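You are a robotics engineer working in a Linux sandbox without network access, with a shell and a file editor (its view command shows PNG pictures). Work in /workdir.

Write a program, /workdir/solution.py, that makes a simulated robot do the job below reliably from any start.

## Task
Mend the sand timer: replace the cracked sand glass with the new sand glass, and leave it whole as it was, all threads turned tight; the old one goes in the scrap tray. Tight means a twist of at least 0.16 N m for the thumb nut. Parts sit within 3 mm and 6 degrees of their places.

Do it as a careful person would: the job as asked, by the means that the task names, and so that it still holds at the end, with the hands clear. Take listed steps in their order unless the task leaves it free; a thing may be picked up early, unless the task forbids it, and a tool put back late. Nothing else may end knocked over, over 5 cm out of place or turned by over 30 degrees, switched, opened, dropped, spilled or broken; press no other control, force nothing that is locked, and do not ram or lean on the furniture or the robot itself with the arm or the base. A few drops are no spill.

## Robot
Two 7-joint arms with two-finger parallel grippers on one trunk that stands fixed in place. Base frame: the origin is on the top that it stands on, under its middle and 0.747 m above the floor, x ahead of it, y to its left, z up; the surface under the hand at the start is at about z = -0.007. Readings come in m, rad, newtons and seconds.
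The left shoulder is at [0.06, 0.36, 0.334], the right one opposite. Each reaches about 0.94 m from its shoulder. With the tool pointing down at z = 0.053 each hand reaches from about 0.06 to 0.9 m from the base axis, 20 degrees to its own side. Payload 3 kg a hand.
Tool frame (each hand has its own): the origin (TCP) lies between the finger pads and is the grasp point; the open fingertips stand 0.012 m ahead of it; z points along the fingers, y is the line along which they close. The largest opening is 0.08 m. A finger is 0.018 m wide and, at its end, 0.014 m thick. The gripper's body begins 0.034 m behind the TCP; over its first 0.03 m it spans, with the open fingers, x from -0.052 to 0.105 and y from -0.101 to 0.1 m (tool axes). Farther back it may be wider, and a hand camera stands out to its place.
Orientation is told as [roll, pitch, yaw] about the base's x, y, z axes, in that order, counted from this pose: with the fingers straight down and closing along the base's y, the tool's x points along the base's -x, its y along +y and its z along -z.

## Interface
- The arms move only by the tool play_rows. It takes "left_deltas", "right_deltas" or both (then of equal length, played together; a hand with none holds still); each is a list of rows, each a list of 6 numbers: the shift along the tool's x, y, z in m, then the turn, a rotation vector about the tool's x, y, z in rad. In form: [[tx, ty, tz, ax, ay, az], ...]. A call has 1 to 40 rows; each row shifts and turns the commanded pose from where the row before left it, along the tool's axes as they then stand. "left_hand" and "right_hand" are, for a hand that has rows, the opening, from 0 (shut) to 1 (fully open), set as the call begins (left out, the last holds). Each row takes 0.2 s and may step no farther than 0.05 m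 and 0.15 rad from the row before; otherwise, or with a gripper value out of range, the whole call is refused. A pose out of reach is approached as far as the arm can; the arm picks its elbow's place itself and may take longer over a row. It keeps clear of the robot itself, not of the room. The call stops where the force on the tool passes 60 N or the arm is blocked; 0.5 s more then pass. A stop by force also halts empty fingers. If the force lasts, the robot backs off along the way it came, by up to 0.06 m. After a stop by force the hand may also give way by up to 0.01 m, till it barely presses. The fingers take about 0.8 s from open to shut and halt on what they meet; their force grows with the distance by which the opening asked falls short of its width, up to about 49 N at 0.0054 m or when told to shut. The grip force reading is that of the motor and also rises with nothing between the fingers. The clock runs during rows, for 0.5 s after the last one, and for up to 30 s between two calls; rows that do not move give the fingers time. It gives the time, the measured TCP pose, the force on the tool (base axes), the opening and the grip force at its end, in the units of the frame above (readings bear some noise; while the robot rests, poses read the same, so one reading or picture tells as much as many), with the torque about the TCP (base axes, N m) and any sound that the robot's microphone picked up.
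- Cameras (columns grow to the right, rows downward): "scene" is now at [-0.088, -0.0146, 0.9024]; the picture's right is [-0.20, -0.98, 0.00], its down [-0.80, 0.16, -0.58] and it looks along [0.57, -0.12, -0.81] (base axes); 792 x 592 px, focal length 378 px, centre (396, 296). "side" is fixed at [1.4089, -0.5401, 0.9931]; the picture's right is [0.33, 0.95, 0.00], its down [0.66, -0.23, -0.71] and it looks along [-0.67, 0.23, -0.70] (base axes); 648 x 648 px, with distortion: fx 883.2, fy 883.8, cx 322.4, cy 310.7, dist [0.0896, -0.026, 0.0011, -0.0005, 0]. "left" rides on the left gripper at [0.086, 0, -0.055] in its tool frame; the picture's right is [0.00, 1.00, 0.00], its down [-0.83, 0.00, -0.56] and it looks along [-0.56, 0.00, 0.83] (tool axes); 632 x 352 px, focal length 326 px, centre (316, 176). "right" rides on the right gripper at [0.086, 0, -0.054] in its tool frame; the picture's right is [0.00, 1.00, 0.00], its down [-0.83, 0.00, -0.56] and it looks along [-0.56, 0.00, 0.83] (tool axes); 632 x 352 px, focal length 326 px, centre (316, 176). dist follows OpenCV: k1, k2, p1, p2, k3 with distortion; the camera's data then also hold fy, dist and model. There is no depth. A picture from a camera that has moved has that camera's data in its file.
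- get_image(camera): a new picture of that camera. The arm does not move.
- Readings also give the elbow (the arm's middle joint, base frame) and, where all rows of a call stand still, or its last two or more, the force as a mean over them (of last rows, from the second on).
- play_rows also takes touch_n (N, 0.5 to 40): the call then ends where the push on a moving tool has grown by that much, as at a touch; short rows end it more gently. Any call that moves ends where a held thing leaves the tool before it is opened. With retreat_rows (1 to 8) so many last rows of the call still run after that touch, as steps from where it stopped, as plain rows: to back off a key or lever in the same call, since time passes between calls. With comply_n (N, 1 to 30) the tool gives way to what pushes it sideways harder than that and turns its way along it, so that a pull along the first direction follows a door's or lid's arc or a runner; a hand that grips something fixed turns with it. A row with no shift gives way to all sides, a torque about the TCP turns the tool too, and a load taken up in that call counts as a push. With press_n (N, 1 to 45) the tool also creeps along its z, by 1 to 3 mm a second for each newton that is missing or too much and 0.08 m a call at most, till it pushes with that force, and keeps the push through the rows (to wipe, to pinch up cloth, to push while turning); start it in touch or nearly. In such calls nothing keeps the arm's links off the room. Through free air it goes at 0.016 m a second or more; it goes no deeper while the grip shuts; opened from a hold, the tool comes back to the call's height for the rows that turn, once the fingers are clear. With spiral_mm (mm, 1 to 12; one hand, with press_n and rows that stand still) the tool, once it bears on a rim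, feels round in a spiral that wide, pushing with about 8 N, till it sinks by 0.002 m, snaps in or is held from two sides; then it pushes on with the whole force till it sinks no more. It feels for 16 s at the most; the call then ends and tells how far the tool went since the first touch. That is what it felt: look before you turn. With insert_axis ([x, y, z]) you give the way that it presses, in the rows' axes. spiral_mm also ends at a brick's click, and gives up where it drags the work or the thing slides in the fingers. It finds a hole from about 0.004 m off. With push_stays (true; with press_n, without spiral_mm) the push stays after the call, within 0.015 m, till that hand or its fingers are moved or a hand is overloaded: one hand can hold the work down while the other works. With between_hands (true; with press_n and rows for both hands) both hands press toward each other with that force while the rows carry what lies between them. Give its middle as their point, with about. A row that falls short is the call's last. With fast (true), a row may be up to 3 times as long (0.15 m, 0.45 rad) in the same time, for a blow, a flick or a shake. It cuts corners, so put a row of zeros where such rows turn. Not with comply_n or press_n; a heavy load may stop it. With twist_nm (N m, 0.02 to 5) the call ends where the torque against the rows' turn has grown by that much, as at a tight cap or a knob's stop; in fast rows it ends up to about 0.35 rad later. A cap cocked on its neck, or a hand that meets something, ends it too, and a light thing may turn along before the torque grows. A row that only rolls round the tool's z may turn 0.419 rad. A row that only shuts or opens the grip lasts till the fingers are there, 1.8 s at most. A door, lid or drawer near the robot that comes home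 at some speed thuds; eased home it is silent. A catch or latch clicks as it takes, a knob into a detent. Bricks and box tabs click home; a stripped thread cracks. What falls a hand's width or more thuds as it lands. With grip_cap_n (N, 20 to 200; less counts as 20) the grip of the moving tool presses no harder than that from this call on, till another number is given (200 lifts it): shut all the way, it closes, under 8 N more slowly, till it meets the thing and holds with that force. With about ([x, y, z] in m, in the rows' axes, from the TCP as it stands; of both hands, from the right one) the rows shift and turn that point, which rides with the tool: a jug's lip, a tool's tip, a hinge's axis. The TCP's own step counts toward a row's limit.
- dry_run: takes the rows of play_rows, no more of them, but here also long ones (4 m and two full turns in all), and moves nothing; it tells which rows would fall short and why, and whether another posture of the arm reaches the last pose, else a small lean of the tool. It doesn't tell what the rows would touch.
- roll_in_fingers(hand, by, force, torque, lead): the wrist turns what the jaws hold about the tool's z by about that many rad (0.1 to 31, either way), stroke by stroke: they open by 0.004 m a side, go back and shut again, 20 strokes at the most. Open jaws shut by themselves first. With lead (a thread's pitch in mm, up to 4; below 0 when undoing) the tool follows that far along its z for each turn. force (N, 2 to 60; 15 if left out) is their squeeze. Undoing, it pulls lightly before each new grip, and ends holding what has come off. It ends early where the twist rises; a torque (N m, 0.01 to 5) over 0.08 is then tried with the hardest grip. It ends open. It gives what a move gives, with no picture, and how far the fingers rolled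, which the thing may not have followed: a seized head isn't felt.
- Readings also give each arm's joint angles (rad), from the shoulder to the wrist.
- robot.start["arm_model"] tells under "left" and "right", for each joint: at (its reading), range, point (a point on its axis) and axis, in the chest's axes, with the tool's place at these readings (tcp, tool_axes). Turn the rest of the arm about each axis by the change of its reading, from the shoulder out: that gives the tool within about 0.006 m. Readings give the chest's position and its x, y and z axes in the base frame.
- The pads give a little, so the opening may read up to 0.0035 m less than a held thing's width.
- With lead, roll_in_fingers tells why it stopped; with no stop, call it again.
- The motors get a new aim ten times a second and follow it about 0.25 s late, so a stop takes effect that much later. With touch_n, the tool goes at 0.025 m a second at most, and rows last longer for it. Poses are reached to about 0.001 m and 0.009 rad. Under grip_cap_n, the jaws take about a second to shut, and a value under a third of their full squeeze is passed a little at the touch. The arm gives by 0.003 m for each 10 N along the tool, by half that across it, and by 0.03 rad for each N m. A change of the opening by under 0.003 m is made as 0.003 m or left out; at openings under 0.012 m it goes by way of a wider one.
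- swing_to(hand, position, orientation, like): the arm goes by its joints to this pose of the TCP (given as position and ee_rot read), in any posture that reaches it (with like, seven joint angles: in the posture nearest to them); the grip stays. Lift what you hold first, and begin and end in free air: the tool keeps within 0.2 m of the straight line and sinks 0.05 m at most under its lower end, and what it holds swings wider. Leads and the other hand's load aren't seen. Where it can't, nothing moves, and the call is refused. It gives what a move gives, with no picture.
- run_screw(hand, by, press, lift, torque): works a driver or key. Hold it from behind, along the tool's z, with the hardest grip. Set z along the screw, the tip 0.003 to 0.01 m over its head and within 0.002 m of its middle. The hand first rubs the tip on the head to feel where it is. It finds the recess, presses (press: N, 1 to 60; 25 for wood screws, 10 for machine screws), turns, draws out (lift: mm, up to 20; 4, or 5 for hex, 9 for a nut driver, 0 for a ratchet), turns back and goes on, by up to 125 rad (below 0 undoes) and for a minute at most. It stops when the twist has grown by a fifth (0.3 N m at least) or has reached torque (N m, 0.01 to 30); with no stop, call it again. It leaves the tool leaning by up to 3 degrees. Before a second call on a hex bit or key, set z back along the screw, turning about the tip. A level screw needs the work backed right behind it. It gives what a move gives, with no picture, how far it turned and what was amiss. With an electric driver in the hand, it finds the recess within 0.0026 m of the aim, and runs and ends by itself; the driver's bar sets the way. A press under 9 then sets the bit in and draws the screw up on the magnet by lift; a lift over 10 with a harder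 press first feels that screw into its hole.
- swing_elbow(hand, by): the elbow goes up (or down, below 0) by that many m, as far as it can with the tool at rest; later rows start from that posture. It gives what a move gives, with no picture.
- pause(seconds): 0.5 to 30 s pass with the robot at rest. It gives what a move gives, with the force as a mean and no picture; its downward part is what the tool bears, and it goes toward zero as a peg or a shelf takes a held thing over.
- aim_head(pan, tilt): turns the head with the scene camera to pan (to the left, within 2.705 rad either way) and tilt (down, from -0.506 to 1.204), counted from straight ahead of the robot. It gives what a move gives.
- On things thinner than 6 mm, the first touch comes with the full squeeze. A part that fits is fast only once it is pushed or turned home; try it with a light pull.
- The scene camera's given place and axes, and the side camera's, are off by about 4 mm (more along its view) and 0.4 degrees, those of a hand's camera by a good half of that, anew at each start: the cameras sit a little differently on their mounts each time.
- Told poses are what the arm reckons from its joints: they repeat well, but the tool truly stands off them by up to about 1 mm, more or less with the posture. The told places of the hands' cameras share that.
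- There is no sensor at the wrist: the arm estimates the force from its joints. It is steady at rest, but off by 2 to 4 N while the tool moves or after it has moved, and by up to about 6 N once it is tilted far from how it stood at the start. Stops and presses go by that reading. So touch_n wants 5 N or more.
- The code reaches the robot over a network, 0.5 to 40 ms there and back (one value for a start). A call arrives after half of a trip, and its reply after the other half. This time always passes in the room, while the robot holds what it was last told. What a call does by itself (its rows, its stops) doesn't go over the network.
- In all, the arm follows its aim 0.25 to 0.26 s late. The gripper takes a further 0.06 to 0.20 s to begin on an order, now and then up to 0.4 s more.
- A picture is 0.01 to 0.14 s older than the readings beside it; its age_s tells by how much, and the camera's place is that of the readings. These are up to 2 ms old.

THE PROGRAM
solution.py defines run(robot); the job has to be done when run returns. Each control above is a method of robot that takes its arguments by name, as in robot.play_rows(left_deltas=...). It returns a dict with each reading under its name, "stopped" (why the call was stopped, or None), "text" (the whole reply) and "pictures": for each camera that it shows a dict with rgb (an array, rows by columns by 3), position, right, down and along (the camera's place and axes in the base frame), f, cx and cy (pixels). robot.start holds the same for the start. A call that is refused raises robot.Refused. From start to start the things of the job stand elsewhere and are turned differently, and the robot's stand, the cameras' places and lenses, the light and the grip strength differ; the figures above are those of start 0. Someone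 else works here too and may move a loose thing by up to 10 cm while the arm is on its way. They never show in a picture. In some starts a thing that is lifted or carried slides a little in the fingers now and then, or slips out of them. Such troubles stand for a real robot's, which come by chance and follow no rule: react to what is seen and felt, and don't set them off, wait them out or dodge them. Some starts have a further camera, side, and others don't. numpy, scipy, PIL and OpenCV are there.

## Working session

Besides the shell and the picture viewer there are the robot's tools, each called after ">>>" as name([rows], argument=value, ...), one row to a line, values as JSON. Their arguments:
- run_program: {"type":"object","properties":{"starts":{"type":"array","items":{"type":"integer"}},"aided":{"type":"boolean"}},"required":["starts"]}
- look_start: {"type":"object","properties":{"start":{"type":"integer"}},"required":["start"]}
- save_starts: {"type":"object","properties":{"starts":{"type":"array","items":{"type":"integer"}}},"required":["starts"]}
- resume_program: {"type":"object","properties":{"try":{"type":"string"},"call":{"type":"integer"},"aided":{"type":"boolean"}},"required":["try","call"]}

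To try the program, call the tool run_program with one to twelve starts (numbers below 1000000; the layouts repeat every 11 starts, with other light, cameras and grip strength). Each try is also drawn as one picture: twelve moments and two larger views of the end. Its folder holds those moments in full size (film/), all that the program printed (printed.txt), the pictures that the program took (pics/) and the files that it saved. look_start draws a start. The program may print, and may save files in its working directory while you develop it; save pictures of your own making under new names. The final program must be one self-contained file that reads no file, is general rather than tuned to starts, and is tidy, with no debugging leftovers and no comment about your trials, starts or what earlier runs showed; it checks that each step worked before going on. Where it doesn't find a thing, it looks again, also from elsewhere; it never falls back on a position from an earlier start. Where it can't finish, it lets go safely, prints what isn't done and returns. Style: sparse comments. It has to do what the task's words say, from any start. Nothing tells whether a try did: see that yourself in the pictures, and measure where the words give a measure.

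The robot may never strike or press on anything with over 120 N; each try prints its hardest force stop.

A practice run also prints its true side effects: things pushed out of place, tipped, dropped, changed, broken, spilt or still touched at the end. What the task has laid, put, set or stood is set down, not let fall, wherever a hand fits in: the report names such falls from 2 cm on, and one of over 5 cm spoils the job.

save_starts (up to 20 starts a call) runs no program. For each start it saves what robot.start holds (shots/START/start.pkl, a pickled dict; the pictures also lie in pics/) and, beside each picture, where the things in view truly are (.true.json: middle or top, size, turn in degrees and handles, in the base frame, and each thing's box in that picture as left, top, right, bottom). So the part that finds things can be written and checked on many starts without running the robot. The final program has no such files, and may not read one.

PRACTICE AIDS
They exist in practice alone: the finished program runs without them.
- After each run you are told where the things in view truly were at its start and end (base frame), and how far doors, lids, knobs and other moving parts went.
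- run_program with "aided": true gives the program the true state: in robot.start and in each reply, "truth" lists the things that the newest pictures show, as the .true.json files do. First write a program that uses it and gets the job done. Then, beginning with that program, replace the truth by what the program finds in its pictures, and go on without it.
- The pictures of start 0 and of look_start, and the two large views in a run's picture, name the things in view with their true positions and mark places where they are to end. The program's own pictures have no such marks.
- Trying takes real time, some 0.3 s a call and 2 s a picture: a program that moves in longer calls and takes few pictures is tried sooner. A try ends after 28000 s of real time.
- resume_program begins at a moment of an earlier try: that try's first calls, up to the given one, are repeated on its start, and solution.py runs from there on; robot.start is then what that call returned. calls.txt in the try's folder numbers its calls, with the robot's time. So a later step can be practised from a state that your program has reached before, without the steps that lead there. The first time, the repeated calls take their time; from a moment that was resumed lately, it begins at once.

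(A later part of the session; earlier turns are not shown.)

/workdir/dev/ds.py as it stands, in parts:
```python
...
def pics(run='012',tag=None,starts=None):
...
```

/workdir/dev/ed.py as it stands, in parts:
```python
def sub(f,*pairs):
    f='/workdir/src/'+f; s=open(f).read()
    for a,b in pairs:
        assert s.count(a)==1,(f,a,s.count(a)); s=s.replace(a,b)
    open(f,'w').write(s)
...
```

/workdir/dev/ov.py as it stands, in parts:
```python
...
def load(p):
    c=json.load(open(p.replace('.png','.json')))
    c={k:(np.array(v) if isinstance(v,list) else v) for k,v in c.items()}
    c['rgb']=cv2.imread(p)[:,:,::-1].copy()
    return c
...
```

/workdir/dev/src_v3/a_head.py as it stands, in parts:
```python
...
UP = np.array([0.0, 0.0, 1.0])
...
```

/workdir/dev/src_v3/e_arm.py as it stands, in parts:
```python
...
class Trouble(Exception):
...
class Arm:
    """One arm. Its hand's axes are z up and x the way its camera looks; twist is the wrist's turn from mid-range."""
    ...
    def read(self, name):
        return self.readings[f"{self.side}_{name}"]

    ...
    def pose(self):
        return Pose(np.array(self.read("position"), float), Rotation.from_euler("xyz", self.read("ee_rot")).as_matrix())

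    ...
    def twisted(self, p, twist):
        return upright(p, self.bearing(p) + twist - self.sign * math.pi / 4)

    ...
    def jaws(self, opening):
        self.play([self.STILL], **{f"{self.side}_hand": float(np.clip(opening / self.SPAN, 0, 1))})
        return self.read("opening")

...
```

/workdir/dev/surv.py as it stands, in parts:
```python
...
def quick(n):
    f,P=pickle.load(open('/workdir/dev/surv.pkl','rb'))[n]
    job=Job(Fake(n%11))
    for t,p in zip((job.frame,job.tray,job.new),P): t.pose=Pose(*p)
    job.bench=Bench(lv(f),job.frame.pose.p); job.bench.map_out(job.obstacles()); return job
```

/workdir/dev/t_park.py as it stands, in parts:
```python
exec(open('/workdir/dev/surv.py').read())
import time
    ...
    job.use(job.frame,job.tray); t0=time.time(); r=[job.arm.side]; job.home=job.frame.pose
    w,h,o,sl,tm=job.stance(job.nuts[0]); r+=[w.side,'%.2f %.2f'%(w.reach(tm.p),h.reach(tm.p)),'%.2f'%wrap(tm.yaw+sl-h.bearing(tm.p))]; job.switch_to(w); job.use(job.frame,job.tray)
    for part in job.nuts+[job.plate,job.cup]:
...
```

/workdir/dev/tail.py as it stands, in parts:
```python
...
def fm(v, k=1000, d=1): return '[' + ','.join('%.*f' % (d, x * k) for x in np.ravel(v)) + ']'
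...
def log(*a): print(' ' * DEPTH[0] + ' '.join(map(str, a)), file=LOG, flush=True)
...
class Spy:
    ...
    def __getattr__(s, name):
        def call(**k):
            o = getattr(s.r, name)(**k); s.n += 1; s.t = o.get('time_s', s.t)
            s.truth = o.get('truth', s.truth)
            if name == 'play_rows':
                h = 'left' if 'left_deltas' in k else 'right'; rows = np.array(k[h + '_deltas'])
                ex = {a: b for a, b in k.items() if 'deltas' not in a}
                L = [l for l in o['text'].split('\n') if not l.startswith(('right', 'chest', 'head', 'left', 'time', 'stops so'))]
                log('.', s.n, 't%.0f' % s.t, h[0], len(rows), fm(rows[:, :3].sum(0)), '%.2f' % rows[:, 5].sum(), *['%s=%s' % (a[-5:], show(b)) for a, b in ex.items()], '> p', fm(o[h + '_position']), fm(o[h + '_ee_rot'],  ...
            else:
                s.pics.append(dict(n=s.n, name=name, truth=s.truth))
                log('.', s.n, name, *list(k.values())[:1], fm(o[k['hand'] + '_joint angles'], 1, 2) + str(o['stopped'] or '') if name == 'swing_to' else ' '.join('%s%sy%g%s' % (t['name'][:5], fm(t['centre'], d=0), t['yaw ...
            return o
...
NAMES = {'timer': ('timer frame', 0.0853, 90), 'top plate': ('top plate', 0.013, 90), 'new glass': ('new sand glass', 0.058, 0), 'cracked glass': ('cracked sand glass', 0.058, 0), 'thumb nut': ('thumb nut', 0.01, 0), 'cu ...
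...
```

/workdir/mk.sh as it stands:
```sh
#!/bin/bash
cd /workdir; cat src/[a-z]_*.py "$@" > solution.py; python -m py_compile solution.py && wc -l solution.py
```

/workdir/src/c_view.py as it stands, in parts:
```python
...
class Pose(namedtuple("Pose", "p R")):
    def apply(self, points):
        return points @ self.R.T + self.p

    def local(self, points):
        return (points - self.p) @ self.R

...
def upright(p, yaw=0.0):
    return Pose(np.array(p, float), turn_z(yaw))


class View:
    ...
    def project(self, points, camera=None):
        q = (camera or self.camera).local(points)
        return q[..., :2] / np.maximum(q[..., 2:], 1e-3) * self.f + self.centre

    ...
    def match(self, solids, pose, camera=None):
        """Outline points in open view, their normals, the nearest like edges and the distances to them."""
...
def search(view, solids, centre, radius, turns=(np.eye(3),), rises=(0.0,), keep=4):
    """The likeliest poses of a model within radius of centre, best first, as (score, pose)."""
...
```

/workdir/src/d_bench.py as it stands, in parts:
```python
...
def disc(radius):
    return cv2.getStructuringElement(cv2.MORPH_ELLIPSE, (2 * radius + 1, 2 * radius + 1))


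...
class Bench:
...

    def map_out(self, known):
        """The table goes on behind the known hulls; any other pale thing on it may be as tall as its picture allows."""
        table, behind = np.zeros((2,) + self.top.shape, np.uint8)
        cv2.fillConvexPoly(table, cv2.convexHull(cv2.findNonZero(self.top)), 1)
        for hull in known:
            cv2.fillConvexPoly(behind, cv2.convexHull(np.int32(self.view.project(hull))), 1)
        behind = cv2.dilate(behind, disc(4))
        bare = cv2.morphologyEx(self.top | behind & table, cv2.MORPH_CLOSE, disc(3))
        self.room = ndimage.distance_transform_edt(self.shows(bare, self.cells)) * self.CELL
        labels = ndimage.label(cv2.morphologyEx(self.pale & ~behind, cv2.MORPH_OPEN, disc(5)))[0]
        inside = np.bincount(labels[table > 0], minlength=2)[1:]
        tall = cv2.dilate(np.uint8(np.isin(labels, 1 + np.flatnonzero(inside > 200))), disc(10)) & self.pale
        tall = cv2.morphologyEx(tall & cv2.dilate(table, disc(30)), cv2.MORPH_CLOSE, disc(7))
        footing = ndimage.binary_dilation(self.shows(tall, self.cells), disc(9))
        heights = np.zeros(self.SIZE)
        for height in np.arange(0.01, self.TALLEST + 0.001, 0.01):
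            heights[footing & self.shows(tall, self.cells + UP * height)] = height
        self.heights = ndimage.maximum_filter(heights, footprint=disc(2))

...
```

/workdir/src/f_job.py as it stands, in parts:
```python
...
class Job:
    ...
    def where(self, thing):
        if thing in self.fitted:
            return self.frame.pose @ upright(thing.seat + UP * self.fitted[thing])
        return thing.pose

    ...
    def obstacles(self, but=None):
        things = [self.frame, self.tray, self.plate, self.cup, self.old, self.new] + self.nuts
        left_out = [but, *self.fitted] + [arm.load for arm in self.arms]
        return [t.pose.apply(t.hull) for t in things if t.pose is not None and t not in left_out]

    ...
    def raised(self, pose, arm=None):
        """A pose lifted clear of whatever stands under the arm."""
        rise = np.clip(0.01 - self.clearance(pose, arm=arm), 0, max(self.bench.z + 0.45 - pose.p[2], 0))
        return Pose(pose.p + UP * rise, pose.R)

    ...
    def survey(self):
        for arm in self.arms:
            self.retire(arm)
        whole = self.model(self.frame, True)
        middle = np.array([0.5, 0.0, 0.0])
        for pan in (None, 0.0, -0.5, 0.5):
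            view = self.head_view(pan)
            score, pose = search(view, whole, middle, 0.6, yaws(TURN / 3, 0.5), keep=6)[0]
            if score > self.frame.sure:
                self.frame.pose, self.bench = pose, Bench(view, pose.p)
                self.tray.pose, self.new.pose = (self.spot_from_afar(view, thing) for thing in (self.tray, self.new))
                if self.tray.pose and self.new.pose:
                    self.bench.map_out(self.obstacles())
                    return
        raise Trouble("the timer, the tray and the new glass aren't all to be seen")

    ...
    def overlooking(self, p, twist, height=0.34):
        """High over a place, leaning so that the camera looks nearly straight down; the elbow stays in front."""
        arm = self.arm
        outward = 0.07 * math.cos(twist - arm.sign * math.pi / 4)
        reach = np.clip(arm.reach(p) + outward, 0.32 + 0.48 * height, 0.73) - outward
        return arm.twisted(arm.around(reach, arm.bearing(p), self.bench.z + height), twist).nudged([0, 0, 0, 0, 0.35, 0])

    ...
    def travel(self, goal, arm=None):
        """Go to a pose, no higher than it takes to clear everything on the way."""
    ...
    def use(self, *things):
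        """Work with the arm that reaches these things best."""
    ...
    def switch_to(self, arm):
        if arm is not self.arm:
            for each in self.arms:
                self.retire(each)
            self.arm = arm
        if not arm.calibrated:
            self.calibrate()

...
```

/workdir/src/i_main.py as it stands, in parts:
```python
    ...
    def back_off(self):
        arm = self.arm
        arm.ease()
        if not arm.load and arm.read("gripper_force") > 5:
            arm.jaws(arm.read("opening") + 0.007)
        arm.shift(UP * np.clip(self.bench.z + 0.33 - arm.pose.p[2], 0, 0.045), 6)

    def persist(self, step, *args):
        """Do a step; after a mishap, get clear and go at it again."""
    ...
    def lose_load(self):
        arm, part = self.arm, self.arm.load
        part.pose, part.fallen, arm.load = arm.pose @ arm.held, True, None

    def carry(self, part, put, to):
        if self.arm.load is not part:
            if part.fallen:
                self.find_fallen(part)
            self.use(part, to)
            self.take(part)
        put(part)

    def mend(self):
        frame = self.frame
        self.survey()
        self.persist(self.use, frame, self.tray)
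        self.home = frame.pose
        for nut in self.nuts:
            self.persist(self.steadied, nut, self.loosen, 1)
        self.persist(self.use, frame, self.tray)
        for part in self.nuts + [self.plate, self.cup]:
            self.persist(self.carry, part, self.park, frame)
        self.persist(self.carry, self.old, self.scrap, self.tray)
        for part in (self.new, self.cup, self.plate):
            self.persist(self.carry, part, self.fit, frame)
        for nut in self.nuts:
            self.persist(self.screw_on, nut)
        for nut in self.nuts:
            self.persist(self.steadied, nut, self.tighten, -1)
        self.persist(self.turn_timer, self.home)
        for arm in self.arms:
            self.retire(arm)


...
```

View /tmp/m.png

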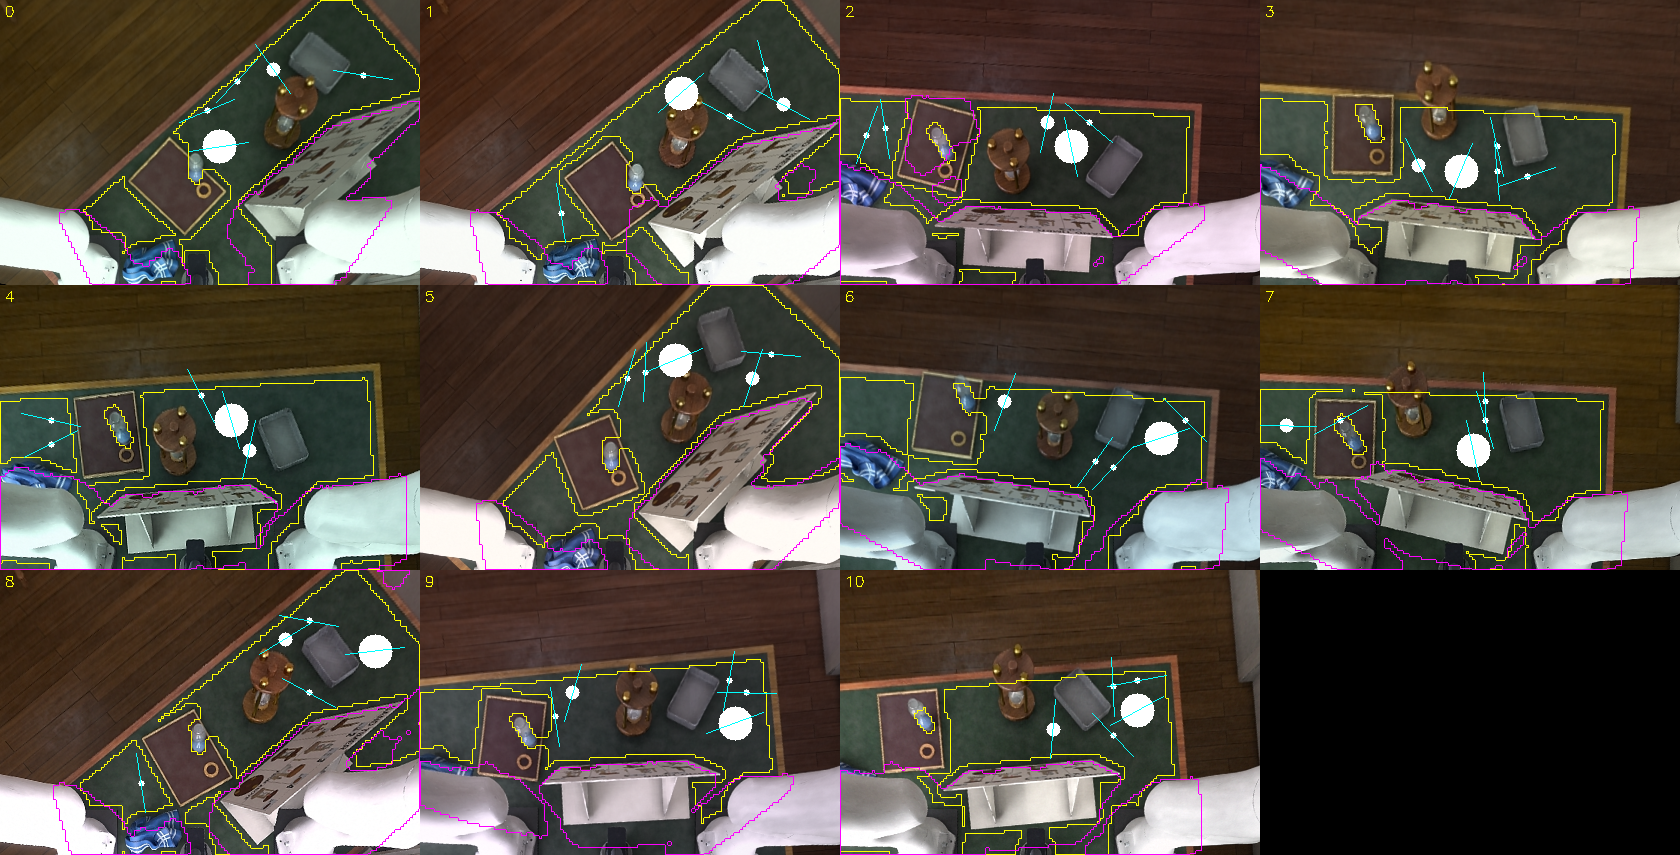

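```bash
cd /workdir; python - <<'E'
exec(open('dev/ed.py').read())
sub('d_bench.py',('''    def map_out(self, known):
        """The table goes on behind the known hulls; any other pale thing on it may be as tall as its picture allows."""
        table, behind = np.zeros((2,) + self.top.shape, np.uint8)
        cv2.fillConvexPoly(table, cv2.convexHull(cv2.findNonZero(self.top)), 1)
        for hull in known:
            cv2.fillConvexPoly(behind, cv2.convexHull(np.int32(self.view.project(hull))), 1)
        behind = cv2.dilate(behind, disc(4))
        bare = cv2.morphologyEx(self.top | behind & table, cv2.MORPH_CLOSE, disc(3))
''','''    def behind(self, things):
        mask = np.zeros_like(self.top)
        for thing in things:
            cv2.fillConvexPoly(mask, cv2.convexHull(np.int32(self.view.project(thing.pose.apply(thing.hull)))), 1)
        return cv2.dilate(mask, disc(4))

    def map_out(self, on_table, others):
        """The table goes on behind what stands on it; an unknown pale thing may be as tall as its picture allows."""
        table = cv2.fillConvexPoly(np.zeros_like(self.top), cv2.convexHull(cv2.findNonZero(self.top)), 1)
        bare = cv2.morphologyEx(self.top | self.behind(on_table) & table, cv2.MORPH_CLOSE, disc(3))
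'''),('self.pale & ~behind,','self.pale & ~self.behind(on_table + others),'))
sub('f_job.py',('self.bench.map_out(self.obstacles())','self.bench.map_out([self.frame, self.tray], [self.new])'))
sub('i_main.py',('''        self.home = frame.pose
''','''        self.home, main = frame.pose, self.arm
'''),('''        self.persist(self.use, frame, self.tray)
        for part in''','''        self.persist(self.switch_to, main)
        for part in'''))
s=open('dev/surv.py').read().replace('map_out(job.obstacles())','map_out([job.frame,job.tray],[job.new])'); open('dev/surv.py','w').write(s)
s=open('dev/t_park.py').read().replace('; job.switch_to(w); job.use(job.frame,job.tray)','; job.use(job.nuts[0],job.frame)'); open('dev/t_park.py','w').write(s)
import json
P=json.load(open('runs/024_start3/pics.json'))
for t in P[-1]['truth']: print(t)
P=json.load(open('runs/024_start5/pics.json'))
print(P[-1]); print(P[-4]['truth'][:3])
E
python dev/t_park.py; grep -rh -A6 "dry" runs/00*/printed.txt runs/00*/log.txt 2>/dev/null | cut -c1-300 | head -20
```

```text
{'name': 'timer frame', 'centre': [0.556, 0.069, 0.081], 'size': [0.116, 0.116, 0.17], 'yaw': 65.0, 'tilt': 0, 'foot_top_z': [-0.004, 0.167]}
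{'name': 'new sand glass', 'centre': [0.501, 0.269, 0.062], 'size': [0.047, 0.047, 0.116], 'yaw': -107.0, 'tilt': 0, 'foot_top_z': [0.004, 0.12]}
{'name': 'cork cup', 'centre': [0.38, -0.12, 0.002], 'size': [0.048, 0.048, 0.011], 'yaw': 76.0, 'tilt': 0, 'foot_top_z': [-0.004, 0.007]}
{'name': 'top plate', 'centre': [0.401, 0.0, 0.009], 'size': [0.115, 0.115, 0.026], 'yaw': 85.0, 'tilt': 0, 'foot_top_z': [-0.004, 0.022]}
{'name': 'thumb nut', 'centre': [0.46, -0.119, 0.006], 'size': [0.024, 0.023, 0.02], 'yaw': 4.0, 'tilt': 0, 'foot_top_z': [-0.004, 0.016]}
{'name': 'thumb nut', 'centre': [0.421, 0.12, 0.006], 'size': [0.024, 0.023, 0.02], 'yaw': 62.0, 'tilt': 0, 'foot_top_z': [-0.004, 0.016]}
{'name': 'thumb nut', 'centre': [0.54, -0.099, 0.006], 'size': [0.024, 0.023, 0.02], 'yaw': 161.0, 'tilt': 0, 'foot_top_z': [-0.004, 0.016]}
{'name': 'cracked sand glass', 'centre': [0.527, 0.158, 0.034], 'size': [0.047, 0.047, 0.116], 'yaw': -19.0, 'tilt': 115, 'foot_top_z': [-0.02, 0.087]}
{'name': 'scrap tray', 'top': [0.497, -0.222, 0.0], 'size': [0.104, 0.164], 'yaw': 103.0}
{'name': 'spares board', 'centre': [0.509, 0.312, 0.003], 'size': [0.2, 0.26, 0.014], 'yaw': 89.0, 'tilt': 0, 'foot_top_z': [-0.004, 0.01]}
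{'name': 'scrap tray', 'centre': [0.497, -0.222, 0.011], 'size': [0.11, 0.17, 0.03], 'yaw': 103.0, 'tilt': 0, 'foot_top_z': [-0.004, 0.026]}
{'name': 'timer leaflet', 'centre': [0.173, 0.021, 0.129], 'size': [0.42, 0.193, 0.265], 'yaw': 83.0, 'tilt': 0, 'foot_top_z': [-0.004, 0.262]}
{'name': 'polishing cloth', 'centre': [0.352, 0.603, 0.023], 'corners': [[0.416, 0.62, 0.018], [0.336, 0.697, 0.004], [0.261, 0.565, 0.007], [0.354, 0.474, -0.003]], 'top_z': 0.081, 'own_corners': [[0.367, 0.587, -0.003], [0.336, 0.697, 0.004], [0.325, 0.545, 0.049], [0.323, 0.487, -0.003]], 'lies_open': 0.19}
{'n': 423, 'name': 'get_image', 'truth': []}
[{'name': 'timer frame', 'centre': [0.495, -0.196, 0.081], 'size': [0.116, 0.116, 0.17], 'yaw': -176.0, 'tilt': 0, 'foot_top_z': [-0.005, 0.166]}, {'name': 'new sand glass', 'centre': [0.343, 0.012, 0.061], 'size': [0.047, 0.047, 0.116], 'yaw': 110.0, 'tilt': 0, 'foot_top_z': [0.003, 0.119]}, {'name': 'top plate', 'centre': [0.495, -0.196, 0.159], 'size': [0.115, 0.115, 0.026], 'yaw': -176.0, 'tilt': 0, 'foot_top_z': [0.146, 0.172]}]
0 right ['right', 'right', '0.45 0.78', '-0.95', '0.44', '0.67', '0.66', '0.56', '0.67'] 5.1s
1 right ['right', 'right', '0.41 0.68', '-0.95', '0.67', '0.50', '0.57', '0.60', '0.58'] 7.2s
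2 right ['right', 'left', '0.41 0.53', '0.95', '0.48', '0.48', '0.55', '0.46', '0.56'] 2.9s
3 right ['right', 'left', '0.56 0.63', '0.95', '0.55', '0.50', '0.44', '0.46', '0.59'] 0.7s
4 right ['right', 'left', '0.43 0.52', '0.95', '0.52', '0.52', '0.50', '0.46', '0.57'] 2.2s
5 right ['right', 'right', '0.44 0.70', '-0.95', '0.65', '0.66', '0.68', '0.66', '0.59'] 5.3s
6 right ['right', 'right', '0.47 0.55', '-0.95', '0.34', '0.30', '0.46', '0.38', '0.68'] 6.6s
7 left ['right', 'left', '0.49 0.65', '0.95', '0.68', '0.64', '0.52', '0.54', '0.47'] 4.3s
8 right ['right', 'right', '0.45 0.71', '-0.95', '0.48', '0.72', '0.57', '0.66', '0.66'] 8.7s
9 right ['right', 'right', '0.49 0.57', '-0.95', '0.52', '0.49', '0.69', '0.38', '0.69'] 6.8s
10 right ['right', 'right', '0.61 0.53', '-0.95', '0.51', '0.35', '0.52', '0.42', '0.47'] 6.2s
```

```bash
cd /workdir; cat > src/h_fallen.py <<'E'

    # -------- parts that have fallen

    def look_round(self, p):
        """Pictures of a place from four sides."""
        arm, views = self.arm, []
        arm.jaws(Arm.SPAN)
        for twist in np.array([2.2, 0.8, -0.8, -2.2]) * math.copysign(1, arm.twist(arm.aim)):
            self.travel(self.raised(self.overlooking(arm.twisted(p, twist).apply(np.array([-0.07, 0, 0])), twist, 0.26)))
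            views.append(self.look())
        return views
E
cat > dev/inject.py <<'E'

RNG = np.random.default_rng()
DROP = dict(delay=None, t0=None)
_play2 = Arm.play
def play(self, rows, **k):
    rows = list(rows)
    if self.load and DROP['delay'] is not None and not k:
        t, z = self.robot.t, self.pose.p[2]
        DROP.setdefault('z', z)
        for i, row in enumerate(rows):
            if DROP['t0'] is None and z > DROP['z'] + 0.02: DROP['t0'] = t
            if DROP['t0'] is not None and t >= DROP['t0'] + DROP['delay']:
                DROP.update(delay=None, t0=None); DROP.pop('z')
                if i: _play2(self, rows[:i])
                load, self.load = self.load, None
                log('INJECTED DROP', load.name)
                _play2(self, [self.STILL], **{self.side + '_hand': min(1, (self.read('opening') + 0.005) / 0.08)})
                _play2(self, rows[i:i + 2] + [[0, 0, 0.012, 0, 0, 0]])
                _play2(self, [self.STILL], **{self.side + '_hand': 0.0})
                self.load = load
                if self.read('opening') > 0.01: log('DID NOT DROP'); raise Trouble('no drop')
                raise Dropped
            t += 0.2; z += row[2]
    return _play2(self, rows, **k)
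Arm.play = play
_look = Arm.look
def look(self):
    v = _look(self); v.n = self.robot.n; v.truth = self.robot.truth; return v
Arm.look = look
def tp(p): return None if p is None else (np.array(p.p), np.array(p.R))
def things_of(job): return [job.frame, job.tray, job.plate, job.cup, job.old, job.new] + job.nuts
def save_case(job, part, views, p0, found=None):
    d = dict(part=part.name, p0=tp(p0), z=job.bench.z, poses={t.name: tp(t.pose) for t in things_of(job)}, fitted={t.name: r for t, r in job.fitted.items()}, found=tp(found),
             views=[dict(n=v.n, camera=tp(v.camera), hand=tp(v.hand), covered=np.packbits(v.covered), truth=v.truth) for v in views], side=job.arm.side)
    pickle.dump(d, open('case%04d.pkl' % job.robot.n, 'wb'))
def true_fallen(job, part, views, near):
    name = NAMES[part.name.rstrip(' 123')][0]
    c = [t for v in views for t in v.truth or [] if name in t['name'] and 'centre' in t]
    if part in job.nuts:
        others = [job.where(n).apply(UP * 0.01) for n in job.nuts if n is not part]
        c = [t for t in c if min(np.linalg.norm(o - t['centre']) for o in others) > 0.015]
    return min(c, key=lambda t: np.linalg.norm(near - t['centre'])) if c else None
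E
cat > dev/m_data.py <<'E'
def main(job):
    frame = job.frame
    job.survey(); job.persist(job.use, frame, job.tray)
    job.home, first = frame.pose, job.arm
    for nut in job.nuts: job.persist(job.steadied, nut, job.loosen, 1)
    job.persist(job.switch_to, first)
    o = job.robot.r.dry_run(right_deltas=[[0, 0, 0.01, 0, 0, 0]]); log('DRY', {k: v for k, v in o.items()})
    o = job.robot.r.dry_run(right_deltas=[[0, 0, 0.01, 0, 0, 0], [-0.9, 0, 0, 0, 0, 0]]); log('DRY', {k: v for k, v in o.items()})
    for part, put in [(n, job.park) for n in job.nuts + [job.plate, job.cup]] + [(job.old, job.scrap), (job.new, job.fit)]:
        if STOP and part is not job.new: continue
        for k in range(3):
            DROP.update(delay=RNG.uniform(0, 4.5) if k == 0 else RNG.uniform(2.5, 5), t0=None); DROP.pop('z', None)
            d = DROP['delay']
            def step():
                try: job.carry(part, put, frame)
                except Dropped: job.lose_load(); job.back_off()
            job.persist(step)
            if not part.fallen: break
            p0 = part.pose; part.pose = None
            views = job.look_round(p0.p); save_case(job, part, views, p0)
            t = true_fallen(job, part, views, p0.p); part.fallen = False
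            if not t: print(part.name, 'unseen'); break
            c = np.array(t['centre']); rel = frame.pose.local(c)
            print(part.name[:7], '%.1f' % d, 'r%.0f' % (1000 * np.hypot(*frame.pose.local(p0.p)[:2])), '> r%.0f z%.0f t%d' % (1000 * np.hypot(*rel[:2]), 1000 * rel[2], t['tilt']), end='; ')
            part.pose = upright(c - UP * part.height / 2)
            if part is not job.new and np.linalg.norm(frame.pose.apply(part.seat) - part.pose.p) < 0.011 and t['tilt'] < 8:
                job.fitted[part] = frame.pose.local(part.pose.p)[2] - part.seat[2]; continue
            if part not in job.nuts and rel[2] > 0.05: STOP.append(1)
            break
STOP = []
E
sed -i 's/for name in .survey calibrate seek/for name in '"'"'steadied look_round survey calibrate seek/' dev/tail.py
python - <<'E'
s=open('/workdir/dev/tail.py').read()
s=s.replace("'F', fm(o[h + '_ft_force'], 1),","'F', fm(o[h + '_ft_force'], 1), 'Tz%.2f' % o[h + '_ft_torque'][2], 'H', fm(o[('left' if h == 'right' else 'right') + '_ft_force'], 1),")
open('/workdir/dev/tail.py','w').write(s)
E
./mk.sh dev/tail.py dev/inject.py dev/m_data.py
```

```text
1549 solution.py
```

>>> run_program(starts=[17,15,20,0,2,7,5,3,21,12], aided=true)

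```text
start 17: the program ran to its end; ended at 1115 s after 773 calls; force stops 0; side effects: timer cracked was dropped, not set down; timer top was dropped, not set down; timer nut0 was dropped, not set down; timer nut2 was dropped, not set down; picture: runs/025_start17/film.png
truly, at the start (base frame, m): timer frame middle [0.425, -0.062, 0.077], turned 112.0 degrees; new sand glass middle [0.54, 0.219, 0.058], turned 4.0 degrees; top plate middle [0.425, -0.062, 0.155], turned 112.0 degrees; thumb nut middle [0.383, -0.079, 0.162], turned 112.0 degrees; thumb nut middle [0.46, -0.089, 0.162], turned 112.0 degrees; thumb nut middle [0.431, -0.017, 0.162], turned 112.0 degrees; cracked sand glass middle [0.425, -0.062, 0.08], turned 112.0 degrees; scrap tray top [0.502, -0.276, -0.004], turned 67.0 degrees; scrap tray middle [0.502, -0.276, 0.007], turned 67.0 degrees; spares board middle [0.516, 0.294, -0.001], turned 82.0 degrees
truly, at the end (base frame, m): timer frame middle [0.504, -0.148, 0.077], turned 121.0 degrees; new sand glass middle [0.471, 0.034, 0.015], turned -92.0 degrees; cork cup middle [0.415, -0.05, -0.003], turned 123.0 degrees; top plate middle [0.539, 0.127, 0.005], turned 149.0 degrees; thumb nut middle [0.349, -0.152, 0.002], turned 156.0 degrees; thumb nut middle [0.496, -0.014, 0.004], turned -72.0 degrees; thumb nut middle [0.399, -0.209, 0.003], turned 108.0 degrees; cracked sand glass middle [0.367, -0.265, 0.015], turned 129.0 degrees; scrap tray top [0.502, -0.276, -0.004], turned 67.0 degrees; spares board middle [0.516, 0.294, -0.001], turned 82.0 degrees; scrap tray middle [0.502, -0.276, 0.007], turned 67.0 degrees; polishing cloth middle [0.359, 0.565, 0.019], its own corners [[0.374, 0.549, -0.007],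 [0.343, 0.658, 0.0], [0.332, 0.507, 0.044], [0.33, 0.448, -0.007]], 19% lying open; timer leaflet middle [0.192, 0.068, 0.125], turned 81.0 degrees
thumb n 2.7 r64 > r44 z176 t0; thumb n 3.5 r98 > r169 z11 t90; thumb n 0.4 r45 > r45 z176 t0; thumb n 4.1 r184 > r196 z10 t0; thumb n 2.1 r44 > r42 z170 t0; top pla 4.0 r104 > r274 z13 t0; cup 2.8 r52 > r2 z144 t0; cup 4.0 r178 > r132 z5 t0; cracked 4.1 r76 > r180 z23 t90; new gla 4.0 r176 > r185 z23 t90; done 771 calls 1114.6 s

start 15: the program ran to its end; ended at 634 s after 255 calls; force stops 0; side effects: none; picture: runs/025_start15/film.png
truly, at the start (base frame, m): timer frame middle [0.36, 0.054, 0.083], turned 123.0 degrees; new sand glass middle [0.42, 0.228, 0.064], turned 56.0 degrees; top plate middle [0.36, 0.054, 0.161], turned 123.0 degrees; thumb nut middle [0.322, 0.03, 0.168], turned 123.0 degrees; thumb nut middle [0.4, 0.034, 0.168], turned 123.0 degrees; thumb nut middle [0.357, 0.099, 0.168], turned 123.0 degrees; cracked sand glass middle [0.36, 0.054, 0.086], turned 123.0 degrees; scrap tray top [0.413, -0.284, 0.002], turned 112.0 degrees; spares board middle [0.439, 0.283, 0.005], turned 97.0 degrees; scrap tray middle [0.413, -0.284, 0.013], turned 112.0 degrees
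truly, at the end (base frame, m): timer frame middle [0.402, 0.063, 0.087], turned -82.0 degrees; new sand glass middle [0.42, 0.228, 0.064], turned 56.0 degrees; cork cup middle [0.372, 0.06, 0.138], turned -76.0 degrees; top plate middle [0.365, 0.056, 0.156], turned -82.0 degrees; thumb nut middle [0.401, 0.063, 0.184], turned 72.0 degrees; thumb nut middle [0.337, 0.093, 0.151], turned -81.0 degrees; thumb nut middle [0.348, 0.016, 0.152], turned 67.0 degrees; cracked sand glass middle [0.399, 0.063, 0.089], turned -78.0 degrees; scrap tray top [0.413, -0.284, 0.002], turned 112.0 degrees; scrap tray middle [0.413, -0.284, 0.013], turned 112.0 degrees; timer leaflet middle [0.164, 0.021, 0.131], turned 95.0 degrees
Mishap: the timer is lost from sight
Mishap: the timer isn't to be seen
Mishap: the timer isn't to be seen
Mishap: the timer isn't to be seen
Mishap: the timer isn't to be seen
Mishap: the timer isn't to be seen
Mishap: the timer isn't to be seen
FAILED 255 634.2 Trouble("the timer isn't to be seen") ~^^^^^^^^^^^^^^^

start 20: the program ran to its end; ended at 1348 s after 807 calls; force stops 0; side effects: timer frame on the floor; timer cracked on the floor; timer cork on the floor; timer top on the floor; picture: runs/025_start20/film.png
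truly, at the start (base frame, m): timer frame middle [0.448, -0.053, 0.076], turned 48.0 degrees; new sand glass middle [0.372, 0.283, 0.057], turned 81.0 degrees; top plate middle [0.448, -0.053, 0.154], turned 48.0 degrees; thumb nut middle [0.415, -0.023, 0.161], turned 48.0 degrees; thumb nut middle [0.439, -0.097, 0.161], turned 48.0 degrees; thumb nut middle [0.491, -0.039, 0.161], turned 48.0 degrees; cracked sand glass middle [0.448, -0.053, 0.079], turned 48.0 degrees; scrap tray top [0.516, -0.245, -0.005], turned 63.0 degrees; scrap tray middle [0.516, -0.245, 0.006], turned 63.0 degrees; timer leaflet middle [0.211, -0.028, 0.123], turned 93.0 degrees
truly, at the end (base frame, m): timer frame middle [1.692, -0.415, -0.706], turned -157.0 degrees; new sand glass middle [0.372, 0.283, 0.057], turned 81.0 degrees; top plate middle [0.959, 0.017, -0.728], turned -1.0 degrees; thumb nut middle [0.529, -0.025, 0.002], turned -150.0 degrees; thumb nut middle [0.599, -0.107, 0.001], turned 56.0 degrees; thumb nut middle [0.571, -0.283, 0.005], turned -106.0 degrees; cracked sand glass middle [0.84, -0.106, -0.726], turned -108.0 degrees; scrap tray top [0.513, -0.262, -0.005], turned 70.0 degrees
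thumb n 3.3 r45 > r45 z177 t0; thumb n 2.7 r90 > r45 z177 t0; thumb n 4.9 r263 > r213 z15 t0; thumb n 1.6 r45 > r45 z177 t0; thumb n 3.4 r85 > r77 z12 t90; thumb n 1.6 r44 > r45 z177 t0; Mishap: thumb nut 3 can't be gripped
Mishap: the timer isn't to be seen
Mishap: the timer isn't to be seen
Mishap: the timer isn't to be seen
Mishap: the timer isn't to be seen
Mishap: the timer isn't to be seen
Mishap: the timer isn't to be seen
FAILED 805 1348.2 Trouble("the timer isn't to be seen") ~^^^^^^^^^^^^^^^

start 0: the program ran to its end; ended at 969 s after 685 calls; force stops 0; side effects: timer nut0 is still touched; picture: runs/025_start0/film.png
truly, at the start (base frame, m): timer frame middle [0.501, -0.275, 0.078], turned 107.0 degrees; new sand glass middle [0.351, 0.007, 0.059], turned 42.0 degrees; top plate middle [0.501, -0.275, 0.157], turned 107.0 degrees; thumb nut middle [0.458, -0.288, 0.164], turned 107.0 degrees; thumb nut middle [0.534, -0.306, 0.164], turned 107.0 degrees; thumb nut middle [0.511, -0.232, 0.164], turned 107.0 degrees; cracked sand glass middle [0.501, -0.275, 0.081], turned 107.0 degrees; scrap tray top [0.726, -0.397, -0.003], turned 141.0 degrees; timer leaflet middle [0.331, -0.377, 0.126], turned 131.0 degrees
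truly, at the end (base frame, m): timer frame middle [0.576, -0.304, 0.078], turned -167.0 degrees; new sand glass middle [0.351, 0.007, 0.059], turned 42.0 degrees; top plate middle [0.576, -0.304, 0.157], turned -167.0 degrees; thumb nut middle [0.608, -0.32, 0.164], turned -146.0 degrees; thumb nut middle [0.587, -0.202, 0.005], turned -26.0 degrees; thumb nut middle [0.514, -0.259, 0.003], turned -16.0 degrees; cracked sand glass middle [0.577, -0.305, 0.081], turned -167.0 degrees; scrap tray top [0.726, -0.397, -0.003], turned 141.0 degrees; scrap tray middle [0.726, -0.397, 0.008], turned 141.0 degrees; timer leaflet middle [0.331, -0.377, 0.126], turned 131.0 degrees
thumb n 1.4 r35 > r45 z177 t0; thumb n 3.1 r74 > r45 z177 t0; thumb n 4.5 r180 > r83 z10 t0; thumb n 2.1 r18 > r31 z171 t0; thumb n 3.1 r161 > r102 z12 t90; Mishap: the top plate can't be gripped
Mishap: the top plate can't be gripped
Mishap: the top plate can't be gripped
Mishap: the top plate can't be gripped
Mishap: the top plate can't be gripped
Mishap: the top plate can't be gripped
Mishap: the top plate can't be gripped
FAILED 683 968.9 Trouble("the top plate can't be gripped") ~^^^^^^^^^^^^^^^

start 2: the program ran to its end; ended at 1274 s after 855 calls; force stops 0; side effects: timer cracked was dropped, not set down; timer top was dropped, not set down; timer nut0 was dropped, not set down; timer nut1 was dropped, not set down; timer nut2 was dropped, not set down; picture: runs/025_start2/film.png
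truly, at the start (base frame, m): timer frame middle [0.363, 0.07, 0.081], turned 110.0 degrees; new sand glass middle [0.436, 0.281, 0.062], turned -157.0 degrees; top plate middle [0.363, 0.07, 0.159], turned 110.0 degrees; thumb nut middle [0.321, 0.055, 0.166], turned 110.0 degrees; thumb nut middle [0.398, 0.041, 0.166], turned 110.0 degrees; thumb nut middle [0.371, 0.114, 0.166], turned 110.0 degrees; cracked sand glass middle [0.363, 0.07, 0.084], turned 110.0 degrees; scrap tray top [0.39, -0.261, 0.0], turned 54.0 degrees; scrap tray middle [0.39, -0.261, 0.011], turned 54.0 degrees; spares board middle [0.472, 0.321, 0.003], turned 75.0 degrees
truly, at the end (base frame, m): timer frame middle [0.529, 0.007, 0.081], turned 26.0 degrees; new sand glass middle [0.436, 0.282, 0.062], turned -158.0 degrees; cork cup middle [0.423, -0.064, 0.001], turned -6.0 degrees; top plate middle [0.38, 0.1, 0.009], turned 9.0 degrees; thumb nut middle [0.475, -0.139, 0.006], turned -159.0 degrees; thumb nut middle [0.519, -0.099, 0.006], turned 135.0 degrees; thumb nut middle [0.476, 0.075, 0.007], turned -79.0 degrees; cracked sand glass middle [0.366, -0.175, 0.03], turned -18.0 degrees; scrap tray top [0.39, -0.262, 0.0], turned 54.0 degrees; spares board middle [0.472, 0.321, 0.003], turned 75.0 degrees
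thumb n 0.4 r45 > r45 z177 t0; thumb n 3.1 r76 > r90 z12 t90; thumb n 2.2 r45 > r46 z177 t0; thumb n 3.1 r148 > r127 z11 t0; thumb n 1.6 r90 > r45 z177 t0; thumb n 3.2 r117 > r103 z11 t0; top pla 4.3 r176 > r176 z14 t0; cup 0.7 r0 > r1 z145 t0; cup 3.9 r157 > r128 z6 t0; cracked 1.7 r0 > r1 z89 t0; cracked 4.1 r136 > r245 z35 t68; new gla 3.8 r244 > r290 z67 t0; done 853 calls 1274.3 s

start 7: the program ran to its end; ended at 613 s after 421 calls; force stops 0; side effects: none; picture: runs/025_start7/film.png
truly, at the start (base frame, m): timer frame middle [0.499, 0.13, 0.081], turned 133.0 degrees; new sand glass middle [0.411, 0.318, 0.061], turned -158.0 degrees; top plate middle [0.498, 0.13, 0.159], turned 133.0 degrees; thumb nut middle [0.466, 0.099, 0.166], turned 133.0 degrees; thumb nut middle [0.542, 0.117, 0.166], turned 133.0 degrees; thumb nut middle [0.488, 0.174, 0.166], turned 133.0 degrees; cracked sand glass middle [0.499, 0.13, 0.083], turned 133.0 degrees; scrap tray top [0.49, -0.223, -0.001], turned 104.0 degrees; spares board middle [0.439, 0.363, 0.002], turned 88.0 degrees; scrap tray middle [0.49, -0.223, 0.01], turned 104.0 degrees
truly, at the end (base frame, m): timer frame middle [0.538, 0.091, 0.081], turned -41.0 degrees; new sand glass middle [0.411, 0.318, 0.061], turned -158.0 degrees; top plate middle [0.538, 0.091, 0.159], turned -42.0 degrees; thumb nut middle [0.568, 0.125, 0.166], turned 78.0 degrees; thumb nut middle [0.514, 0.081, 0.167], turned 87.0 degrees; thumb nut middle [0.552, 0.049, 0.166], turned 78.0 degrees; cracked sand glass middle [0.538, 0.091, 0.083], turned -42.0 degrees; scrap tray top [0.49, -0.223, -0.001], turned 104.0 degrees; timer leaflet middle [0.199, 0.019, 0.128], turned 77.0 degrees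; spares board middle [0.439, 0.363, 0.002], turned 88.0 degrees; scrap tray middle [0.49, -0.223, 0.01], turned 104.0 degrees
thumb n 3.3 r68 > r46 z177 t0; Mishap: thumb nut 1 can't be gripped
Mishap: thumb nut 1 isn't seen on its stud
Mishap: thumb nut 1 isn't seen on its stud
Mishap: thumb nut 1 isn't seen on its stud
Mishap: thumb nut 1 isn't seen on its stud
Mishap: thumb nut 1 isn't seen on its stud
Mishap: thumb nut 1 isn't seen on its stud
FAILED 419 613.0 Trouble("thumb nut 1 isn't seen on its stud") ~^^^^^^^^^^^^^^^

start 5: the program ran to its end; ended at 1141 s after 819 calls; force stops 0; side effects: timer cracked was dropped, not set down; picture: runs/025_start5/film.png
truly, at the start (base frame, m): timer frame middle [0.472, -0.207, 0.081], turned 170.0 degrees; new sand glass middle [0.343, 0.012, 0.061], turned 110.0 degrees; top plate middle [0.472, -0.207, 0.159], turned 170.0 degrees; thumb nut middle [0.465, -0.252, 0.166], turned 170.0 degrees; thumb nut middle [0.514, -0.191, 0.166], turned 170.0 degrees; thumb nut middle [0.437, -0.178, 0.166], turned 170.0 degrees; cracked sand glass middle [0.472, -0.207, 0.083], turned 170.0 degrees; scrap tray top [0.754, -0.347, -0.001], turned 108.0 degrees; timer leaflet middle [0.278, -0.292, 0.128], turned 137.0 degrees; spares board middle [0.354, 0.063, 0.002], turned 112.0 degrees
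truly, at the end (base frame, m): timer frame middle [0.544, -0.227, 0.081], turned -27.0 degrees; new sand glass middle [0.342, 0.012, 0.061], turned 110.0 degrees; cork cup middle [0.49, -0.103, 0.001], turned 74.0 degrees; top plate middle [0.62, -0.349, 0.025], turned -106.0 degrees; thumb nut middle [0.536, -0.43, 0.007], turned 120.0 degrees; thumb nut middle [0.518, -0.301, 0.007], turned -86.0 degrees; thumb nut middle [0.58, -0.287, 0.005], turned 41.0 degrees; cracked sand glass middle [0.462, -0.106, 0.021], turned 98.0 degrees; scrap tray top [0.755, -0.346, -0.001], turned 108.0 degrees; spares board middle [0.354, 0.063, 0.002], turned 112.0 degrees; timer leaflet middle [0.278, -0.292, 0.128], turned 137.0 degrees
thumb n 2.3 r59 > r45 z177 t0; thumb n 3.4 r82 > r45 z177 t0; thumb n 2.9 r34 > r45 z177 t0; thumb n 3.2 r90 > r79 z10 t0; thumb n 4.2 r42 > r39 z171 t0; top pla 3.8 r180 > r147 z30 t17; cup 1.4 r0 > r1 z145 t0; cup 3.5 r16 > r1 z145 t0; cup unseen
cracked 3.7 r27 > r144 z26 t85; new gla 2.4 r266 > r311 z66 t0; done 817 calls 1140.9 s

start 3: the program ran to its end; ended at 1110 s after 612 calls; force stops 0; side effects: timer frame on the floor; timer cracked on the floor; timer cork on the floor; timer top on the floor; timer nut0 on the floor; timer nut1 on the floor; picture: runs/025_start3/film.png
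truly, at the start (base frame, m): timer frame middle [0.544, 0.058, 0.081], turned 61.0 degrees; new sand glass middle [0.501, 0.269, 0.062], turned -107.0 degrees; top plate middle [0.544, 0.058, 0.16], turned 61.0 degrees; thumb nut middle [0.504, 0.079, 0.167], turned 61.0 degrees; thumb nut middle [0.545, 0.013, 0.167], turned 61.0 degrees; thumb nut middle [0.582, 0.081, 0.167], turned 61.0 degrees; cracked sand glass middle [0.544, 0.058, 0.084], turned 61.0 degrees; scrap tray top [0.497, -0.222, 0.0], turned 103.0 degrees; scrap tray middle [0.497, -0.222, 0.011], turned 103.0 degrees; spares board middle [0.509, 0.312, 0.003], turned 89.0 degrees
truly, at the end (base frame, m): timer frame middle [0.727, -0.149, -0.687], turned -105.0 degrees; new sand glass middle [0.501, 0.269, 0.062], turned -107.0 degrees; top plate middle [0.65, -0.13, -0.686], turned -106.0 degrees; thumb nut middle [1.361, -0.648, -0.732], turned 63.0 degrees; thumb nut middle [0.647, -0.117, -0.731], turned 76.0 degrees; thumb nut middle [0.478, 0.019, 0.008], turned 160.0 degrees; cracked sand glass middle [0.724, -0.148, -0.692], turned -108.0 degrees; scrap tray top [0.497, -0.222, 0.0], turned 103.0 degrees; polishing cloth middle [0.352, 0.603, 0.023], its own corners [[0.367, 0.587, -0.003], [0.336, 0.697, 0.004], [0.325, 0.545, 0.049], [0.323, 0.487, -0.003]], 19% lying open
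thumb n 0.1 r45 > r45 z177 t0; thumb n 3.3 r129 > r90 z12 t90; thumb n 1.9 r45 > r46 z177 t0; Mishap: thumb nut 2 clings to the fingers
Mishap: the timer isn't to be seen
Mishap: the timer isn't to be seen
Mishap: the timer isn't to be seen
Mishap: the timer isn't to be seen
Mishap: the timer isn't to be seen
Mishap: the timer isn't to be seen
FAILED 610 1109.8 Trouble("the timer isn't to be seen") ~^^^^^^^^^^^^^^^

start 21: the program ran to its end; ended at 1076 s after 599 calls; force stops 0; side effects: timer frame on the floor; timer cracked on the floor; timer cork on the floor; timer top on the floor; timer nut0 on the floor; timer nut1 on the floor; picture: runs/025_start21/film.png
truly, at the start (base frame, m): timer frame middle [0.503, 0.062, 0.079], turned 133.0 degrees; new sand glass middle [0.433, 0.357, 0.06], turned 76.0 degrees; top plate middle [0.503, 0.062, 0.157], turned 133.0 degrees; thumb nut middle [0.47, 0.031, 0.164], turned 133.0 degrees; thumb nut middle [0.546, 0.049, 0.164], turned 133.0 degrees; thumb nut middle [0.493, 0.106, 0.164], turned 133.0 degrees; cracked sand glass middle [0.503, 0.062, 0.082], turned 133.0 degrees; scrap tray top [0.514, -0.151, -0.002], turned 130.0 degrees; scrap tray middle [0.514, -0.151, 0.009], turned 130.0 degrees; spares board middle [0.418, 0.416, 0.001], turned 95.0 degrees; timer leaflet middle [0.207, 0.016, 0.127], turned 95.0 degrees
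truly, at the end (base frame, m): timer frame middle [0.621, -0.068, -0.689], turned 88.0 degrees; new sand glass middle [0.433, 0.357, 0.06], turned 76.0 degrees; top plate middle [0.542, -0.065, -0.688], turned 89.0 degrees; thumb nut middle [0.532, -0.023, -0.71], turned 87.0 degrees; thumb nut middle [0.534, -0.101, -0.714], turned 87.0 degrees; thumb nut middle [0.573, -0.17, 0.008], turned -74.0 degrees; cracked sand glass middle [0.618, -0.068, -0.694], turned 177.0 degrees; scrap tray top [0.519, -0.185, -0.002], turned 116.0 degrees
thumb n 1.9 r45 > r45 z176 t0; thumb n 3.4 r206 > r175 z14 t0; thumb n 1.3 r78 > r45 z176 t0; Mishap: the timer is lost from sight
Mishap: the timer isn't to be seen
Mishap: the timer isn't to be seen
Mishap: the timer isn't to be seen
Mishap: the timer isn't to be seen
Mishap: the timer isn't to be seen
Mishap: the timer isn't to be seen
FAILED 597 1075.7 Trouble("the timer isn't to be seen") ~^^^^^^^^^^^^^^^

start 12: the program ran to its end; ended at 1166 s after 803 calls; force stops 0; side effects: timer cracked was dropped, not set down; timer top was dropped, not set down; timer nut2 was dropped, not set down; timer nut1 was dropped, not set down; timer nut0 was dropped, not set down; picture: runs/025_start12/film.png
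truly, at the start (base frame, m): timer frame middle [0.441, -0.2, 0.083], turned 115.0 degrees; new sand glass middle [0.322, -0.063, 0.064], turned 76.0 degrees; top plate middle [0.441, -0.2, 0.161], turned 115.0 degrees; thumb nut middle [0.401, -0.219, 0.168], turned 115.0 degrees; thumb nut middle [0.478, -0.225, 0.168], turned 115.0 degrees; thumb nut middle [0.445, -0.155, 0.168], turned 115.0 degrees; cracked sand glass middle [0.441, -0.2, 0.086], turned 115.0 degrees; scrap tray top [0.67, -0.399, 0.002], turned 137.0 degrees; scrap tray middle [0.67, -0.399, 0.013], turned 137.0 degrees; spares board middle [0.309, 0.012, 0.005], turned 127.0 degrees
truly, at the end (base frame, m): timer frame middle [0.548, -0.057, 0.083], turned 97.0 degrees; new sand glass middle [0.318, -0.064, 0.064], turned 76.0 degrees; cork cup middle [0.641, -0.196, 0.003], turned 59.0 degrees; top plate middle [0.46, -0.2, 0.011], turned 77.0 degrees; thumb nut middle [0.563, -0.21, 0.009], turned -177.0 degrees; thumb nut middle [0.603, -0.148, 0.008], turned 122.0 degrees; thumb nut middle [0.61, -0.314, 0.008], turned 28.0 degrees; cracked sand glass middle [0.526, -0.187, 0.026], turned 147.0 degrees; scrap tray top [0.67, -0.399, 0.002], turned 137.0 degrees; spares board middle [0.309, 0.012, 0.005], turned 127.0 degrees; timer leaflet middle [0.267, -0.332, 0.13], turned 129.0 degrees; polishing cloth middle [0.067, 0.158, 0.025], its own corners [[0.088, 0.157, -0.001], [-0.009, 0.216, 0.006], [0.086, 0.098, 0.05], [0.124, 0.053, -0.002]], 19% lying open
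thumb n 1.5 r64 > r45 z177 t0; thumb n 4.5 r212 > r178 z11 t0; thumb n 0.5 r44 > r45 z177 t0; thumb n 4.3 r89 > r76 z12 t90; thumb n 0.7 r56 > r45 z177 t0; thumb n 4.9 r150 > r108 z11 t0; top pla 3.5 r169 > r168 z14 t0; cup 0.8 r1 > r0 z145 t0; cup 4.0 r205 > r151 z6 t0; cracked 3.4 r55 > r0 z89 t0; cracked 4.3 r164 > r132 z29 t82; new gla 3.4 r226 > r230 z67 t0; done 801 calls 1165.7 s
```

```bash
cd /workdir; cat > v/track.py <<'E'
import sys,re
last=None;ctx=''
for i,l in enumerate(open(f'/workdir/runs/{sys.argv[1]}/log.txt'),1):
    if re.match(r' *> ',l): ctx=l.strip()[:34]
    m=re.search(r'\. (\d+) get_image.*?timer\[(-?\d+),(-?\d+),(-?\d+)\]y(-?\d+)(t\d+)?',l)
    if m:
        p=[int(m[k]) for k in (2,3,4)]
        if last is None or max(abs(a-b) for a,b in zip(p,last))>int(sys.argv[2]) or m[6]:
            print(f'L{i} c{m[1]} {ctx} {p} y{m[5]} {m[6] or ""}'); last=p
            if m[6] and int(m[6][1:])>20: break
E
for s in 12 15 3 21; do echo == $s; python v/track.py 025_start$s 12; done
```

```text
== 12
L6 c3 > survey [441, -200, 83] y115 
L626 c295 > unscrew thumb nut 1 [501, -173, 83] y-82 
L953 c445 > unscrew thumb nut 2 [541, -122, 83] y-175 
L1291 c601 > unscrew thumb nut 3 [548, -56, 83] y97 
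== 15
L6 c3 > survey [360, 54, 83] y123 
L294 c145 > turn_timer [359.6,54.9,-2.1]y-10 [402, 63, 87] y-82 t29
== 3
L6 c3 > survey [544, 58, 81] y61 
L651 c313 > unscrew thumb nut 1 [569, 4, 81] y-174 
L995 c473 > unscrew thumb nut 2 [624, -32, 81] y99 t1
L1001 c476 > unscrew thumb nut 2 [624, -32, 81] y98 t1
L1007 c479 > unscrew thumb nut 2 [624, -32, 81] y98 t1
L1013 c482 > unscrew thumb nut 2 [624, -32, 81] y98 t2
L1034 c492 > unscrew thumb nut 2 [727, -149, -687] y-105 t90
== 21
L6 c3 > survey [503, 62, 79] y133 
L650 c310 > unscrew thumb nut 1 [551, 109, 79] y-63 
L669 c319 > unscrew thumb nut 1 [591, 47, 79] y-171 
L1001 c473 > unscrew thumb nut 2 [632, -17, 74] y76 t12
L1007 c476 > unscrew thumb nut 2 [632, -18, 74] y76 t12
L1013 c479 > unscrew thumb nut 2 [632, -18, 74] y76 t12
L1017 c481 > unscrew thumb nut 2 [620, -102, -689] y-96 t90
```

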